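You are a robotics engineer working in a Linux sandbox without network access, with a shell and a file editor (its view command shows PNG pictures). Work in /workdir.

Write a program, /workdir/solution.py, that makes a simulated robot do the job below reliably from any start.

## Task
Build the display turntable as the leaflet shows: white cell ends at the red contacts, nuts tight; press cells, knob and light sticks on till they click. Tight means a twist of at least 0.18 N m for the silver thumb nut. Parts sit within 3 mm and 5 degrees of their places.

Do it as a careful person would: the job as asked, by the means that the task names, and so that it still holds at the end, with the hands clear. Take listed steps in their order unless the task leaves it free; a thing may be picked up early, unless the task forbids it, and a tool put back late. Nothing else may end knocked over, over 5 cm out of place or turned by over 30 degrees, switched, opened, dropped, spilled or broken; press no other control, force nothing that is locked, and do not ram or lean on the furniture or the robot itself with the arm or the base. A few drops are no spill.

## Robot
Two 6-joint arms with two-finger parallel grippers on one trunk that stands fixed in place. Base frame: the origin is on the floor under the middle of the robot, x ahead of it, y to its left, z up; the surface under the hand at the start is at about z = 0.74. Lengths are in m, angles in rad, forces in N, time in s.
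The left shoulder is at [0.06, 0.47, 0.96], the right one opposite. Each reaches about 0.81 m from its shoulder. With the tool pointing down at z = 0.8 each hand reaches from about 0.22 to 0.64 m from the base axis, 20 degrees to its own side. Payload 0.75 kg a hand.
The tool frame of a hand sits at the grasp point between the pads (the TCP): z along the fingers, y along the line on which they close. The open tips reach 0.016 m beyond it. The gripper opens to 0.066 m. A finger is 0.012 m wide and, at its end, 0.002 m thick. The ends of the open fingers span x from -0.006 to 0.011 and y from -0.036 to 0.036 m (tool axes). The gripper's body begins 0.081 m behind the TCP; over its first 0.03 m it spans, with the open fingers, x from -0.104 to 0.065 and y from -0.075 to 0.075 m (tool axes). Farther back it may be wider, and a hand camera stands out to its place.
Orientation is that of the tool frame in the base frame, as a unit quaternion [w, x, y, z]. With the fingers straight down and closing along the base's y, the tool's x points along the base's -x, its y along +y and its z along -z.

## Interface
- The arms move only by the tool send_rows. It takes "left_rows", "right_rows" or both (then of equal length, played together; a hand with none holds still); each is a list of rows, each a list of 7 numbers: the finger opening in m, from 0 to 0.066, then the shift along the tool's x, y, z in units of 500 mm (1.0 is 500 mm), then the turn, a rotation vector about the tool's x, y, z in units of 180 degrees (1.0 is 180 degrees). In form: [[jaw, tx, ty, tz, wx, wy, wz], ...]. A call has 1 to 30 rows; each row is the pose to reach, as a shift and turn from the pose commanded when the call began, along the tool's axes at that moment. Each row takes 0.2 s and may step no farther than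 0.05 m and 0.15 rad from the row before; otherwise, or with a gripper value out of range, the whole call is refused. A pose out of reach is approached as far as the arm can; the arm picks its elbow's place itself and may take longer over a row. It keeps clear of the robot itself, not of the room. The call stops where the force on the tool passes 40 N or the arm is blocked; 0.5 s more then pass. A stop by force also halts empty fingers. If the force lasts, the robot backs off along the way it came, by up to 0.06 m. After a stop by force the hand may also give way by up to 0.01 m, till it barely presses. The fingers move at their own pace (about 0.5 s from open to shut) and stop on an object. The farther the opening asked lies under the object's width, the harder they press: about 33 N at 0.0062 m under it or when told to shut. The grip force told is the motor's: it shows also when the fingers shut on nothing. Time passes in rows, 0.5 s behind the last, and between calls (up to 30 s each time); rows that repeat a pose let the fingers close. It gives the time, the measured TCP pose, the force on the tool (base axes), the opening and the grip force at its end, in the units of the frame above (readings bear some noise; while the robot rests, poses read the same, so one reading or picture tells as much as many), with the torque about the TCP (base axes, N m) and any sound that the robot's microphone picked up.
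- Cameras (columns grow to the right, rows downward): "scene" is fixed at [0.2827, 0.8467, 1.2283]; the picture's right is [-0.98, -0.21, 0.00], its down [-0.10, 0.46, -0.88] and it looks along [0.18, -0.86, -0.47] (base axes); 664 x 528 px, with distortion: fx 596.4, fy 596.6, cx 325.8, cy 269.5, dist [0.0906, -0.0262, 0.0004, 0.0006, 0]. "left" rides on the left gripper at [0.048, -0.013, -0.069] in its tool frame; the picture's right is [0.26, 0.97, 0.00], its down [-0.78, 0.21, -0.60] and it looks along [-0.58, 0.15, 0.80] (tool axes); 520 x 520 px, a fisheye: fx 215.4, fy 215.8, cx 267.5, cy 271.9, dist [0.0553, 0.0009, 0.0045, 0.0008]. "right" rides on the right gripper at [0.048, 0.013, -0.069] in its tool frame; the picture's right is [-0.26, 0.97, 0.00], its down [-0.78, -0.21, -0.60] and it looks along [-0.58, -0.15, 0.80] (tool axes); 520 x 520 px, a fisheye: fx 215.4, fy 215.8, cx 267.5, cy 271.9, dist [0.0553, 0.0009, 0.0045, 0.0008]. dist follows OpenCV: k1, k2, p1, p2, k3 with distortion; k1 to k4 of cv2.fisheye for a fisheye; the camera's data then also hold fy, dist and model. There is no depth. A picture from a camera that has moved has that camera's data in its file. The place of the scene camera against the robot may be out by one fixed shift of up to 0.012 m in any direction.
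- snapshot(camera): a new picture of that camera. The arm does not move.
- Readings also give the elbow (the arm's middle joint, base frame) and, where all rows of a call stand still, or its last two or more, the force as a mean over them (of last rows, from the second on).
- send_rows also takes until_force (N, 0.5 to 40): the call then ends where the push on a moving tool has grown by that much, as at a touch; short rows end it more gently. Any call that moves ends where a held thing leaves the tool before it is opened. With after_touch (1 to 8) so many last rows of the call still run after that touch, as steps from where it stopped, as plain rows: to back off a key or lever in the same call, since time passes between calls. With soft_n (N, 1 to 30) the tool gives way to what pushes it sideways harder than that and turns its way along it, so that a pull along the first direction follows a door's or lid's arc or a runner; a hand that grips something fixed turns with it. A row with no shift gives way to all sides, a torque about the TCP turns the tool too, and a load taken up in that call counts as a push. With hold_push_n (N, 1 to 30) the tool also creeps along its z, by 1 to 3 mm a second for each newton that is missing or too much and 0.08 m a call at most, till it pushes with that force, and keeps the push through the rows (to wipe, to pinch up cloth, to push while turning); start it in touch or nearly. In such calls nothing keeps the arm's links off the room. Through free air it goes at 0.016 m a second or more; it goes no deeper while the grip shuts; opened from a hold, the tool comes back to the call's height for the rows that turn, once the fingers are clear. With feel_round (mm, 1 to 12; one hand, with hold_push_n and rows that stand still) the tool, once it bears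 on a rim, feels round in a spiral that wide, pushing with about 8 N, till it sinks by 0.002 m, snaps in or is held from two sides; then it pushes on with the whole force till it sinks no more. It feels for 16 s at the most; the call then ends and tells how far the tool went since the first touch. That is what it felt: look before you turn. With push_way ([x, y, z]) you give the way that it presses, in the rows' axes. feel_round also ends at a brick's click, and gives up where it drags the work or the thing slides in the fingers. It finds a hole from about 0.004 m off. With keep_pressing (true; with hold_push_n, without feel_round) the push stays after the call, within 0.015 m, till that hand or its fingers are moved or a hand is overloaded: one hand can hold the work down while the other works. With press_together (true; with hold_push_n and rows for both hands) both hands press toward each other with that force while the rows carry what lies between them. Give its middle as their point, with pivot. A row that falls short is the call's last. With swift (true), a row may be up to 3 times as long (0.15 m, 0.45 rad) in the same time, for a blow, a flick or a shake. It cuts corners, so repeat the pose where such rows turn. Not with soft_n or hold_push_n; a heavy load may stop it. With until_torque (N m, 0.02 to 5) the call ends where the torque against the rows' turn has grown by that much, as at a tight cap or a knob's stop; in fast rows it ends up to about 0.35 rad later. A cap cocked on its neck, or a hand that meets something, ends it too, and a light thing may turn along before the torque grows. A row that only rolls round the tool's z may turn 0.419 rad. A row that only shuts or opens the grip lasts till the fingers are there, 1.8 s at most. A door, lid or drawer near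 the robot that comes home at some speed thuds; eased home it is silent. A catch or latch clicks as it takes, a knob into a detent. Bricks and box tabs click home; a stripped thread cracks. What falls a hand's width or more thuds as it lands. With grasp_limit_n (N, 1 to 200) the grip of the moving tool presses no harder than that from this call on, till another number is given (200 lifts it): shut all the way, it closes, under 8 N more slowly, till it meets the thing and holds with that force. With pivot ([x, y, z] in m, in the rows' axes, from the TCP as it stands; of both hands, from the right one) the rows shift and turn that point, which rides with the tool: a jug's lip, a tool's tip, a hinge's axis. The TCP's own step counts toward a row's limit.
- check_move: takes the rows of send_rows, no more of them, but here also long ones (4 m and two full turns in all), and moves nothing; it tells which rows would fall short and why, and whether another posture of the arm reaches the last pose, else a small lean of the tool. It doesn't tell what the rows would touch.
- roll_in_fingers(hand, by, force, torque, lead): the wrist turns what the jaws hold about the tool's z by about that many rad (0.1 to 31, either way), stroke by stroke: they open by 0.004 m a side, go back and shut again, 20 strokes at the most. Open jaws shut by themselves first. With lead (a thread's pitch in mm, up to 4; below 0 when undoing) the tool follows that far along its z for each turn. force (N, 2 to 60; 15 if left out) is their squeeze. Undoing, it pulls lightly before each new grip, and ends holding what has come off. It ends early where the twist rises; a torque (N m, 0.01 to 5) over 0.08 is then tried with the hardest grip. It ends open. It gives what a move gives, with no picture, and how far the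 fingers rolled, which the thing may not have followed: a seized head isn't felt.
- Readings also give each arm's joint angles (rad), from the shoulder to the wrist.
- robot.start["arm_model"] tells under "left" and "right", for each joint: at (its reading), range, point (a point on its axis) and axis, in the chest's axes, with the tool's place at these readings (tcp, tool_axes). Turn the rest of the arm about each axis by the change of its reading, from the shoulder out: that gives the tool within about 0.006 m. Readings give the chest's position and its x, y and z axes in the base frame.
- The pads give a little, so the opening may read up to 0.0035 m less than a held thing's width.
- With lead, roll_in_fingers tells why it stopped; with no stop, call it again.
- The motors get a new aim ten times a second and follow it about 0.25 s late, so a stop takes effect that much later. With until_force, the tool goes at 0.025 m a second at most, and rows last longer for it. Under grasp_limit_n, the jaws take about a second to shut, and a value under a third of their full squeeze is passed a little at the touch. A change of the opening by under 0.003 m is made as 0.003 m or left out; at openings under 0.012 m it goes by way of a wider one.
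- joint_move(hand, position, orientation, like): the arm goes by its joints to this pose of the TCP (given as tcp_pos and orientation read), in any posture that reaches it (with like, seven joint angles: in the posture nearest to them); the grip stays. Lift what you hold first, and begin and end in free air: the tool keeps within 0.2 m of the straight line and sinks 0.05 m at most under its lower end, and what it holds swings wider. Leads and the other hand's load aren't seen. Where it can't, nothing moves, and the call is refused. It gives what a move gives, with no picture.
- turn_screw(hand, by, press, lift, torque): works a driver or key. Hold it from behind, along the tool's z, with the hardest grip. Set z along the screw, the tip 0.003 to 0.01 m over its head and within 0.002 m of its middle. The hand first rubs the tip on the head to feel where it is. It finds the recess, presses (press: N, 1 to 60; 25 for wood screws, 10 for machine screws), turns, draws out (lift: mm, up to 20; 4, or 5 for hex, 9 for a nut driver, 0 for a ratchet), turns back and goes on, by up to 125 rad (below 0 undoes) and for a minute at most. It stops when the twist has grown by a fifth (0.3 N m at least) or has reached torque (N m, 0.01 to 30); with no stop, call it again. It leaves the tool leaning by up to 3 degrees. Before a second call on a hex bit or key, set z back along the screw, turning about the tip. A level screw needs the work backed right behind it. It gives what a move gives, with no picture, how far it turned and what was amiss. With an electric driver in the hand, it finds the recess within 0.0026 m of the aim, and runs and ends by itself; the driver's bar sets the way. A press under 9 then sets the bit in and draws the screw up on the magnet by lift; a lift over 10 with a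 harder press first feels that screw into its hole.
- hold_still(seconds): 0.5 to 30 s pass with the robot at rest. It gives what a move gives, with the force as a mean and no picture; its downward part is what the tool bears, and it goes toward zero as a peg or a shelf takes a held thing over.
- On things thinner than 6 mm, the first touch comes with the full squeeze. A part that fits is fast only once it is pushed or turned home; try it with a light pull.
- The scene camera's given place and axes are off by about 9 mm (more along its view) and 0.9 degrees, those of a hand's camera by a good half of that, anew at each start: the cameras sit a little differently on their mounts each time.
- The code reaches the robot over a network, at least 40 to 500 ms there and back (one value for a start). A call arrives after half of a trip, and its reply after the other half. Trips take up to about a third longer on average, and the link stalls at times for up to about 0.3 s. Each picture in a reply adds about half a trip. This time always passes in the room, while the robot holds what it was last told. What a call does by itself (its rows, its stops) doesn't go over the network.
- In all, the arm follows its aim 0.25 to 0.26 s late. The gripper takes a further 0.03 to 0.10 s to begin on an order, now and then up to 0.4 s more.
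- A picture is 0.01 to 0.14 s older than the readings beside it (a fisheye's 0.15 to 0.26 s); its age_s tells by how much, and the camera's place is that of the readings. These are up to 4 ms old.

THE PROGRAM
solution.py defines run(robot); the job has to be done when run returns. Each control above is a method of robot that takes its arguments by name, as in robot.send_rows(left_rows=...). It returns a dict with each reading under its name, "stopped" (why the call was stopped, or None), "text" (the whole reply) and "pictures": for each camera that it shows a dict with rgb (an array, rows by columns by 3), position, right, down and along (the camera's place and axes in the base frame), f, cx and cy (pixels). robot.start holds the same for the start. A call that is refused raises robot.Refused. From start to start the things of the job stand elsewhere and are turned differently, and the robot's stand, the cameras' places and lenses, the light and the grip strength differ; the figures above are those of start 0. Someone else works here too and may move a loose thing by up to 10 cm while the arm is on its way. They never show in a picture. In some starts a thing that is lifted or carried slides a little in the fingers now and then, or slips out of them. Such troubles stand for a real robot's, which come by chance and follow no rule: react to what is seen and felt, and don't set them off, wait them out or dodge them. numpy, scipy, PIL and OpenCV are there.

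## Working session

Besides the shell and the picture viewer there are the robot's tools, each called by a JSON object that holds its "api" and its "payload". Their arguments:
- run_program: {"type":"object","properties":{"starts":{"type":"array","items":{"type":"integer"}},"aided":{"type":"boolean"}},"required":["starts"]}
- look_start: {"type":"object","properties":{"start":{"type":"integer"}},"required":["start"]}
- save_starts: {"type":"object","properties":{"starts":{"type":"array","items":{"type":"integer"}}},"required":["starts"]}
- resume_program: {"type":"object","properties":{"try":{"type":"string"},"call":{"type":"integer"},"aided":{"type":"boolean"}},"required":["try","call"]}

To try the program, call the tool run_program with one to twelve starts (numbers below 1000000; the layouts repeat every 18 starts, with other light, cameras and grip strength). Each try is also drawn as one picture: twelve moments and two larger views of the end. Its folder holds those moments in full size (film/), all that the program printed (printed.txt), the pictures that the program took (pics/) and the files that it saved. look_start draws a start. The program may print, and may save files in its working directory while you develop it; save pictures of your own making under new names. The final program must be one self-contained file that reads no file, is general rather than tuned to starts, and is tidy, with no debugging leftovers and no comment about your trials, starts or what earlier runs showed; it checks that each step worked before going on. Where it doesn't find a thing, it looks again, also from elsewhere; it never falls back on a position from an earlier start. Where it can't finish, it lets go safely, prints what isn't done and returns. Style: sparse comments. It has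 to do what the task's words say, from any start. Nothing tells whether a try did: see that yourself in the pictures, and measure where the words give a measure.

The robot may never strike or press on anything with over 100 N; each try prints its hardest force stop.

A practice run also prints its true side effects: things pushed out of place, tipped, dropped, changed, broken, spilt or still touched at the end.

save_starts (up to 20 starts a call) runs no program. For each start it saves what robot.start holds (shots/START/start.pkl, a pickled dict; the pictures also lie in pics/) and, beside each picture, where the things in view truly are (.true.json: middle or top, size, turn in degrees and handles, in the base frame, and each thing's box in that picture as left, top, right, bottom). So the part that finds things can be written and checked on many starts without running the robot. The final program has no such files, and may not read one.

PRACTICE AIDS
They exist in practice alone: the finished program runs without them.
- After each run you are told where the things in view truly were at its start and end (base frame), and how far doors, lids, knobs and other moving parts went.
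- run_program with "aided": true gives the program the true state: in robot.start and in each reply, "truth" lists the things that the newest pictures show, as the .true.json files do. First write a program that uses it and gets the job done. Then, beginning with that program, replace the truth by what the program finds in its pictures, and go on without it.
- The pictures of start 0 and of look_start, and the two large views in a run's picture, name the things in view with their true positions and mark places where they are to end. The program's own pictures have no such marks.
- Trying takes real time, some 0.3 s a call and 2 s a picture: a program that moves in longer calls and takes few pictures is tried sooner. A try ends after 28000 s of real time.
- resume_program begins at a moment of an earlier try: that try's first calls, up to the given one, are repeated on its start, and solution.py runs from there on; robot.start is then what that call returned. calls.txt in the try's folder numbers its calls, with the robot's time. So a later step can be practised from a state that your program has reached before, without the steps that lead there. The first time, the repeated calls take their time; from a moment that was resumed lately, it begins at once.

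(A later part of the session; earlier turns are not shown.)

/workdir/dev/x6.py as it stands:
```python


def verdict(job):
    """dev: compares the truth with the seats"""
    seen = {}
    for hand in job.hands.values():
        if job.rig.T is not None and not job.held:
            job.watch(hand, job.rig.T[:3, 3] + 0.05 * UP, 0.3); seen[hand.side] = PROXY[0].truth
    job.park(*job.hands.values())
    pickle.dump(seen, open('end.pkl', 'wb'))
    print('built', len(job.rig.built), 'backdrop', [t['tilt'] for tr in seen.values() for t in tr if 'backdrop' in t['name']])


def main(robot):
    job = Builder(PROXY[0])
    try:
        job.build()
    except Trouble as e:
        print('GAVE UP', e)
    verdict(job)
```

```bash
cd /workdir && ls && wc -l src/*.py dev/hooks.py dev/x6.py
```

```text
dev
pics
runs
shots
solution.py
src
start0
   85 src/a_geom.py
  151 src/b_models.py
  186 src/c_vision.py
   44 src/d_hand.py
   40 src/e_kin.py
  200 src/f_arm.py
   60 src/g_hand.py
  122 src/g_spot.py
  116 src/h_parts.py
   54 src/i_rig.py
  203 src/j_bench.py
  107 src/k_haul.py
  209 src/l_build.py
  165 src/m_job.py
  185 dev/hooks.py
   20 dev/x6.py
 1947 total
```

```bash
cd /workdir && cat src/a_geom.py src/b_models.py src/c_vision.py
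```

```text
import cv2
import numpy as np
from scipy import fft
from scipy.optimize import least_squares
from scipy.spatial import ConvexHull
from scipy.spatial.transform import Rotation

MM = 1e-3
DEG = np.pi / 180
UP = np.array([0.0, 0.0, 1.0])


class Trouble(Exception):
    """A step that cannot be finished."""


class Stopped(Trouble):
    """A move that the robot broke off."""


# ---------------------------------------------------------------- geometry

def rot(v):
    return Rotation.from_rotvec(np.array(v, float)).as_matrix()


def rotvec(R):
    return Rotation.from_matrix(R).as_rotvec()


def rot_y(a):
    return rot([0, a, 0])


def rot_z(a):
    return rot([0, 0, a])


def pose(p=(0, 0, 0), R=None):
    T = np.eye(4)
    T[:3, 3] = p
    if R is not None:
        T[:3, :3] = R
    return T


def inv(T):
    return pose(-T[:3, :3].T @ T[:3, 3], T[:3, :3].T)


def apply(T, P):
    return np.asarray(P) @ T[:3, :3].T + T[:3, 3]


def norm(v):
    return np.linalg.norm(v, axis=-1)


def unit(v):
    return v / (norm(v)[..., None] + 1e-12)


def wrap(a, period=2 * np.pi):
    return (a + period / 2) % period - period / 2


def yaw_of(T):
    return np.arctan2(T[1, 0], T[0, 0])


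def lean_of(T):
    return np.arccos(np.clip(T[2, 2], -1, 1))


def freedom(T, shift, turn):
    """Twists (6 x 6) of one standard deviation along and about the axes of frame T."""
    R, p = T[:3, :3], T[:3, 3]
    turns = R * (np.ones(3) * turn)
    return np.block([[R * (np.ones(3) * shift), np.cross(p, turns.T).T], [np.zeros((3, 3)), turns]])


def twisted(twist, T):
    """Frame T moved by a small twist, turning about its own origin."""
    p = T[:3, 3]
    return pose(p + twist[:3] + np.cross(twist[3:], p), rot(twist[3:]) @ T[:3, :3])


# ---------------------------------------------------------------- the kit (mm)

FLOOR = np.array([0.3, 0.28, 0.26])


def box(x0, x1, y0, y1, z0, z1, colour):
    return [min(x0, x1), min(y0, y1), z0, max(x0, x1), max(y0, y1), z1, 0, *colour]


def rod(x, y, r, z0, z1, colour):
    return [x - r, y - r, z0, x + r, y + r, z1, 1, *colour]


class Body:
    """Boxes and upright cylinders. Those given as vague hide what lies behind them, but show no edges."""

    def __init__(self, *pieces, vague=(), shade=0.55, step=3.0):
        a, self.sharp = np.array([*pieces, *vague], float), len(pieces)
        self.lo, self.hi, self.round, self.colour = a[:, :3] * MM, a[:, 3:6] * MM, a[:, 6] > 0, a[:, 7:]
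        self.shade, self.step, self.marks = shade, step * MM, None

    def cast(self, origin, rays):
        """Distance and colour of what each ray hits."""
        rays = np.where(np.abs(rays) < 1e-9, 1e-9, rays).astype(np.float32)
        lo, hi = (self.lo - origin).astype(np.float32), (self.hi - origin).astype(np.float32)
        near, far = [], []
        for k in range(3):
            a, b = lo[:, k] / rays[:, [k]], hi[:, k] / rays[:, [k]]
            near.append(np.minimum(a, b))
            far.append(np.maximum(a, b))
        enter, leave = np.maximum(near[0], near[1]), np.minimum(far[0], far[1])
        middle, radius = (lo + hi)[self.round, :2] / 2, (hi - lo)[self.round, 0] / 2
        flat = (rays[:, :2] ** 2).sum(1, keepdims=True)
        t = rays[:, :2] @ middle.T / flat
        half = t * t - ((middle ** 2).sum(1) - radius ** 2) / flat
        half = np.where(half > 0, np.sqrt(np.abs(half)), -1)
        enter[:, self.round], leave[:, self.round] = t - half, t + half
        first = np.maximum(enter, near[2])
        first[(first > np.minimum(leave, far[2])) | (first < 0)] = 9
        hit = np.arange(len(rays)), first.argmin(1)
        return first[hit], self.colour[hit[1]] * np.where(near[2][hit] > enter[hit], 1, self.shade)[:, None]

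    def distance(self, points):
        """Roughly how far the nearest of the points is from the body."""
        offset, half = points[:, None] - (self.lo + self.hi) / 2, (self.hi - self.lo) / 2
        gap = np.abs(offset) - half
        flat = np.where(self.round, norm(offset[..., :2]) - half[:, 0], gap[..., :2].max(-1))
        return np.maximum(flat, gap[..., 2]).min()

    def corners(self):
        lo, hi = self.lo.min(0), self.hi.max(0)
        return np.array([(x, y, z) for x in (lo[0], hi[0]) for y in (lo[1], hi[1]) for z in (lo[2], hi[2])])

    def ticks(self, length):
        n = int(np.clip(length / self.step, 1, 12 + length / self.step / 2))
        return (np.arange(n) + 0.5) / n

    def fixed_marks(self):
        marks = []
        for i, size in enumerate(self.hi - self.lo):
            levels = (0, 1) if size[2] > 0.5 * MM else (1,)
            if self.round[i]:
                for a in self.ticks(max(np.pi * size[0], 14 * self.step)) * 2 * np.pi:
                    c, s = np.cos(a), np.sin(a)
                    marks += [[i, 0.5 + c / 2, 0.5 + s / 2, z, -s, c, 0] for z in levels]
                continue
            for t in self.ticks(size[0]):
                marks += [[i, t, y, z, 1, 0, 0] for y in (0, 1) for z in levels]
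            for t in self.ticks(size[1]):
                marks += [[i, x, t, z, 0, 1, 0] for x in (0, 1) for z in levels]
            for t in self.ticks(size[2]) if size[2] > 4 * MM else ():
                marks += [[i, x, y, t, 0, 0, 1] for x in (0, 1) for y in (0, 1)]
        return marks

    def outline(self, eye):
        """Points and tangents of all edges, and of the cylinders' silhouettes as seen from eye."""
        if self.marks is None:
            self.marks = np.array(self.fixed_marks())
        size, marks = self.hi - self.lo, [self.marks]
        for i in np.flatnonzero(self.round & (size[:, 2] > 2 * MM)):
            to_eye = (eye - self.lo[i] - size[i] / 2)[:2]
            spread = np.arccos(min(size[i, 0] / 2 / norm(to_eye), 1))
            for a in np.arctan2(to_eye[1], to_eye[0]) + np.array([-spread, spread]):
                marks.append([[i, 0.5 + np.cos(a) / 2, 0.5 + np.sin(a) / 2, t, 0, 0, 1] for t in self.ticks(size[i, 2])])
        marks = np.vstack(marks)
        marks = marks[marks[:, 0] < self.sharp]
        i = marks[:, 0].astype(int)
        return self.lo[i] + size[i] * marks[:, 1:4], marks[:, 4:], marks


WOOD, PLY, PLATE, STEEL = (0.8, 0.72, 0.56), (0.8, 0.62, 0.38), (0.4, 0.43, 0.47), (0.48, 0.48, 0.48)
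BLACK, WHITE, RED, HOLE = (0.1, 0.1, 0.1), (0.9, 0.9, 0.86), (0.65, 0.12, 0.1), (0.12, 0.09, 0.06)
YELLOW, TEAL, BLUE, GREEN = (0.8, 0.65, 0.12), (0.1, 0.45, 0.42), (0.15, 0.3, 0.7), (0.2, 0.55, 0.25)
ORANGE, CREAM, SILVER = (0.9, 0.45, 0.14), (0.8, 0.77, 0.62), (0.65, 0.64, 0.6)
GREY, SLATE, GLOSS = (0.42, 0.42, 0.41), (0.33, 0.42, 0.5), (0.2, 0.2, 0.2)

SIDES = (-1, 1)
POSTS = [(90 * i, 68 * j) for i in SIDES for j in SIDES]
PINS = {'orange': (0, 0), 'blue': (22.5, 39), 'green': (58.4, 42.8)}
CRADLE, BEDS = (67.25, -4.3), [(-68, 22), (-68, -22)]
POCKETS, PEGS, SHAFT, SLOT = [(44, 0), (0, 44), (-44, 0), (0, -44)], [(-88, 0), (88, 0)], (40, -70), (0, 74.5)


def frame(x, y, a, b, wall, z0, z1, colour=BLACK):
    return [piece for k in SIDES for piece in (box(x + k * a, x + k * (a + wall), y - b - wall, y + b + wall, z0, z1, colour),
                                               box(x - a, x + a, y + k * b, y + k * (b + wall), z0, z1, colour))]


def tray(colour):
    return Body(box(-163.7, 163.7, -128.7, 128.7, 0, 4, colour), *frame(0, 0, 163.7, 128.7, 2.6, 0, 11.5, colour), shade=0.7, step=5)


def cradle(x, y):
    ends = [box(x - 17.6, x + 17.6, y + 30 * j, y + 32.6 * j, 5, 12.5, BLACK) for j in SIDES]
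    return ends + [box(x + 15 * i, x + 17.6 * i, y + 12.4 * j, y + 30 * j, 5, 12.5, BLACK) for i in SIDES for j in SIDES]


def cell_holder(x, y):
    contacts = [box(x + 26.1 * i, x + 29.6 * i, y - 7.5, y + 7.5, 5, 26.8, RED if i > 0 else BLACK) for i in SIDES]
    clips = [box(x + 16.3 * i, x + 21.8 * i, y + 13.45 * j, y + 16 * j, 5, 22, BLACK) for i in SIDES for j in SIDES]
    return [box(x - 22, x + 22, y - 7, y + 7, 5, 9.2, BLACK), *contacts, *clips]


def idler(radius, colour):
    return Body(rod(0, 0, radius, 0, 7, colour), rod(0, 0, 7.9, 7, 19.8, colour), rod(0, 0, 3.25, 19.8, 19.85, BLACK), step=2)


TABLE = Body(box(-2000, 2000, -2000, 2000, -20, 0, WOOD))
LEFT_TRAY, RIGHT_TRAY = tray(SLATE), tray(GREY)
BASE = Body(box(-105, 105, -85, 85, 0, 5, PLATE), box(-35, 35, -79, -65, 5, 5.2, WHITE),
            *[rod(*at, *size, STEEL) for at in POSTS for size in ((6.9, 5, 45), (2.85, 45, 59))],
            *[rod(*at, *size, STEEL) for at in PINS.values() for size in ((5.9, 5, 23), (2.85, 23, 39))],
            *cradle(*CRADLE), *cell_holder(*BEDS[0]), *cell_holder(*BEDS[1]))
DECK = Body(box(-105, 105, -85, 85, 0, 5, PLY), rod(0, 0, 14.9, 5, 15.7, BLACK), *frame(*SLOT, 56.2, 2.7, 2.85, 5, 14.5),
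            *[rod(*at, 3.6, 5, 5.05, HOLE) for at in POSTS],
            *[piece for x, y in POCKETS for piece in frame(x, y, *((8.7, 7.45) if x else (7.45, 8.7)), 2.85, 5, 9.5)],
            *[rod(*at, 8.8, 5, 8.1, BLACK) for at in PEGS], rod(*SHAFT, 7, 5, 7.8, STEEL), rod(*SHAFT, 2.6, 7.8, 17.6, STEEL),
            vague=[rod(*at, 3.55, 8.1, 16, GLOSS) for at in PEGS])
MOTOR = Body(box(-29, 29, -13.9, 13.9, 0, 15, YELLOW), box(-24.4, 2.3, -10.3, 10.3, 15, 15.1, WHITE),
             rod(20.5, 0, 7.9, 15, 24.8, WHITE), step=2)
CELL = Body(rod(0, 0, 12.5, -24.7, 10.5, TEAL), rod(0, 0, 13.1, 10.5, 24.2, WHITE), shade=0.9, step=2)
ORANGE_GEAR = Body(rod(0, 0, 30.1, 0, 7, ORANGE), rod(0, 0, 7.9, 7, 45, ORANGE), step=2)
BLUE_GEAR, GREEN_GEAR = idler(15.4, BLUE), idler(21.4, GREEN)
NUT = Body(rod(0, 0, 12.2, 15.8, 16, SILVER), rod(0, 0, 3, 16, 16.05, BLACK), vague=[rod(0, 0, 6, 0, 6, SILVER)], step=2)
WHEEL = Body(rod(0, 0, 6.85, -7.6, 7.6, RED), shade=1, step=1.5)
KNOB = Body(rod(0, 0, 9.95, 0, 15.8, GLOSS), shade=0.5, step=2)
PLATTER = Body(rod(0, 0, 62.8, 0, 6, WHITE), rod(0, 0, 21.7, 6, 23.7, WHITE), rod(0, 0, 19.6, 23.7, 24, GLOSS))
STICK = Body(rod(0, 0, 8.8, 0, 18.6, BLACK), rod(0, 0, 7.9, 18.6, 59.4, CREAM), rod(0, 0, 8.15, 59.4, 62.3, BLACK), shade=0.8, step=1.5)
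BACKDROP = Body(box(-54.9, 54.9, -1.95, 1.95, 0, 99.7, GREEN))


# ---------------------------------------------------------------- vision

CHROMA = np.array([[0.33, 0.34, 0.33], [0.9, -0.9, 0.0], [0.4, 0.4, -0.8]], np.float32)


class Lens:
    def __init__(self, picture):
        self.f = np.array([picture['f'], picture['fy']])
        self.c = np.array([picture['cx'], picture['cy']])
        self.k = np.array(picture['dist'], float)
        self.angles = np.linspace(0, 1.6, 400)
        self.radii = self.radius(self.angles)

    def radius(self, t):
        k, s = self.k, t * t
        return t * (1 + s * (k[0] + s * (k[1] + s * (k[2] + s * k[3]))))

    def project(self, X):
        r = norm(X[..., :2]) + 1e-12
        return X[..., :2] * (self.radius(np.arctan2(r, X[..., 2])) / r)[..., None] * self.f + self.c

    def rays(self, uv):
        xy = (np.asarray(uv, float) - self.c) / self.f
        t = np.interp(norm(xy), self.radii, self.angles)
        return np.concatenate([unit(xy) * np.sin(t)[..., None], np.cos(t)[..., None]], -1)

    def flow(self, X, twists):
        """Pixel motion (n x 2 x k) of the points X under each twist."""
        step = twists[:3].T + np.cross(twists[3:].T, X[:, None])
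        return (self.project(X[:, None] + 1e-3 * step) - self.project(X)[:, None]).transpose(0, 2, 1) * 1e3


def sample(image, uv):
    grid = uv.reshape(len(uv), -1, 2).astype(np.float32)
    out = cv2.remap(image, grid[..., 0], grid[..., 1], cv2.INTER_LINEAR, borderMode=cv2.BORDER_REPLICATE)
    return out.reshape(uv.shape[:-1] + image.shape[2:])


class Edges:
    """Points on a body's outline with their picture normals and the colour step expected across them."""

    def __init__(self, points, normals, steps):
        self.points, self.normals, self.steps = points, normals, steps

    def __len__(self):
        return len(self.points)

    def only(self, keep):
        return Edges(self.points[keep], self.normals[keep], self.steps[keep])


class View:
    """One picture of a hand camera. Poses handed to it are in the camera's frame."""

    def __init__(self, picture, blockers=()):
        self.rgb = picture['rgb'].astype(np.float32)
        self.lens = Lens(picture)
        self.blockers = blockers
        self.image = cv2.GaussianBlur(self.rgb, (0, 0), 0.6) @ CHROMA.T
        self.level = cv2.GaussianBlur(self.image[..., 0], (0, 0), 3) + 8
        self.slopes = {}

    def clear(self, rays):
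        """Which rays lie inside the image circle and pass the fingers."""
        uv = self.lens.project(rays)
        ok = (rays[..., 2] > 0.43) & (uv > 4).all(-1) & (uv < np.array(self.rgb.shape[1::-1]) - 5).all(-1)
        for planes in self.blockers:
            slope = rays @ planes[:, :3].T
            t = -planes[:, 3] / np.where(np.abs(slope) < 1e-9, 1e-9, slope)
            enter, leave = np.where(slope < 0, t, 0).max(-1), np.where(slope >= 0, t, 9).min(-1)
            ok &= enter >= leave
        return ok

    def colours(self, rays, scene):
        depth, colour = np.full(len(rays), 9.0), np.tile(FLOOR, (len(rays), 1))
        for body, T in scene:
            d, c = body.cast(inv(T)[:3, 3], rays @ T[:3, :3])
            colour[d < depth] = c[d < depth]
            depth = np.minimum(d, depth)
        return depth, colour

    def edges(self, body, T, others=()):
        P, tangent = body.outline(inv(T)[:3, 3])[:2]
        X = apply(T, P)
        uv = self.lens.project(X)
        along = self.lens.project(apply(T, P + 1e-4 * tangent)) - uv
        normals = unit(along[:, ::-1] * [1, -1])
        index = np.flatnonzero(self.clear(unit(X)) & (norm(along) * norm(X) > 0.005))
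        scene = [(body, T), *others]
        depth, _ = self.colours(unit(X[index]), scene)
        index = index[depth > norm(X[index]) - 0.4 * MM]
        rays = self.lens.rays(uv[index, None] + normals[index, None] * np.array([-2.0, -0.5, 0.5, 2.0])[:, None])
        colour = self.colours(rays.reshape(-1, 3), scene)[1].reshape(-1, 4, 3) @ CHROMA.T
        steps = (colour[:, 2] - colour[:, 1]) / (colour[:, 1:3, 0].mean(1, keepdims=True) + 0.05)
        muddle = norm(colour[:, 0] - colour[:, 1]) + norm(colour[:, 3] - colour[:, 2])
        good = (norm(steps) > 0.15) & (muddle < 0.5 * norm(colour[:, 2] - colour[:, 1]))
        found = Edges(P[index], normals[index], steps).only(good)
        found.index = index[good]
        return found

    def search(self, edges, T, twists):
        """Coarse search: the multiple of the twists that lays most edge points on picture edges."""
        rng = np.random.default_rng(len(edges))
        edges = edges.only(rng.permutation(len(edges))[:260])
        X = apply(T, edges.points)
        uv, flow = self.lens.project(X), self.lens.flow(X, twists)
        axes = np.linalg.svd(flow.reshape(-1, flow.shape[2]), full_matrices=False)[2][:6].T
        flow = flow @ axes
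        reach = np.sqrt((flow ** 2).sum(1).mean(0))
        mean, spread = np.zeros(len(reach)), np.eye(len(reach)) * 1.3
        for blur in (4, 4, 2.5, 2.5, 1.5, 1.5):
            if blur > 0.8 * reach.max():
                continue
            z = mean + rng.standard_normal((700, len(reach))) @ spread.T
            at = uv[:, None] + (flow @ z.T).transpose(0, 2, 1)
            slope = sum(np.einsum('nhc,nc->nh', sample(g, at), unit(edges.steps)) * edges.normals[:, [i]]
                        for i, g in enumerate(self.gradient(blur)))
            match = np.clip(slope / (0.3 * np.minimum(norm(edges.steps), 1))[:, None], -0.2, 1).mean(0)
            best = z[np.argsort(0.002 * (z ** 2).sum(1) - match)[:30]]
            mean = best[:8].mean(0)
            floor = np.diag(np.minimum(0.4 * blur / (reach + 1e-9), 1) ** 2)
            spread = np.linalg.cholesky(np.cov(best.T).reshape(floor.shape) * 0.7 + floor)
        return axes @ mean

    def gradient(self, blur):
        if blur not in self.slopes:
            soft = cv2.GaussianBlur(self.image, (0, 0), blur)
            level = cv2.GaussianBlur(self.level, (0, 0), blur)[..., None]
            self.slopes[blur] = [np.gradient(soft, axis=a) * (2.5 * np.hypot(blur, 1)) / level for a in (1, 0)]
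        return self.slopes[blur]

    def offsets(self, edges, uv, reach):
        """Distance along each normal to the best picture edge, and how clear that edge is (0 to 1)."""
        s = np.arange(-reach - 1.5, reach + 1.6, 0.5)
        line = uv[:, None] + edges.normals[:, None] * s[:, None]
        side = (edges.normals[:, ::-1] * [1, -1])[:, None]
        profile = sum(sample(self.image, line + k * side) for k in (-1, 0, 1)) / 3
        profile = np.einsum('nsc,nc->ns', profile, unit(edges.steps)) / sample(self.level, uv)[:, None]
        slope, s = profile[:, 4:] - profile[:, :-4], s[2:-2]
        slope = slope / (0.35 * np.minimum(norm(edges.steps), 1))[:, None]
        low, mid, high = slope[:, :-2], slope[:, 1:-1], slope[:, 2:]
        peak = np.where((mid >= low) & (mid > high), np.clip(mid, 0, 1.5), 0)
        pick = np.arange(len(uv)), (peak * np.exp(-0.5 * (s[1:-1] / reach) ** 2)).argmax(1)
        fine = 0.25 * (low - high)[pick] / np.minimum((low - 2 * mid + high)[pick], -1e-6)
        return s[1:-1][pick[1]] + np.clip(fine, -0.5, 0.5), np.clip(peak[pick] * 1.5 - 0.4, 0, 1)

    def fit(self, outline, T, twists):
        """Moves T within the twists until outline(T) lies on the picture's edges."""
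        start, z, miss = T, np.zeros(twists.shape[1]), Fit(T, 0.0, 0, twists)
        edges = outline(T)
        if len(edges) < 12:
            return miss
        if np.median(norm(norm(self.lens.flow(apply(T, edges.points), twists)))) > 2.5:
            z = self.search(edges, T, twists)
        for k, reach in enumerate((4, 3, 2, 2, 1.5, 1.5)):
            T = twisted(twists @ z, start)
            if k in (0, 3):
                edges = outline(T)
                if len(edges) < 12:
                    return miss
            X = apply(T, edges.points)
            gap, clear = self.offsets(edges, self.lens.project(X), reach)
            J = np.einsum('na,nak->nk', edges.normals, self.lens.flow(X, twists))
            dz = np.zeros_like(z)
            for scale in (0.6, 0.4, 0.3):
                weight = clear / (1 + ((gap - J @ dz) / (scale * reach)) ** 2) ** 2 * min(2.0, 400 / len(edges))
                H = J.T @ (J * weight[:, None]) + np.eye(len(z))
                dz = np.linalg.solve(H, J.T @ (weight * gap) - z)
            z = z + dz
        score = np.mean(clear * (np.abs(gap - J @ dz) < 0.9))
        return Fit(twisted(twists @ z, start), score, len(edges), twists @ np.linalg.cholesky(np.linalg.inv(H)))

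    def fit_body(self, body, T, twists, others=()):
        return self.fit(lambda at: self.edges(body, at, others), T, twists)


class Fit:
    """A fitted pose, the share of its edge points that were seen, their number and its remaining doubt."""

    def __init__(self, T, score, count, doubt):
        self.T, self.score, self.count, self.doubt = T, score, count, doubt

    def doubt_at(self, point):
        return np.linalg.norm(self.doubt[:3].T + np.cross(self.doubt[3:].T, point))
```

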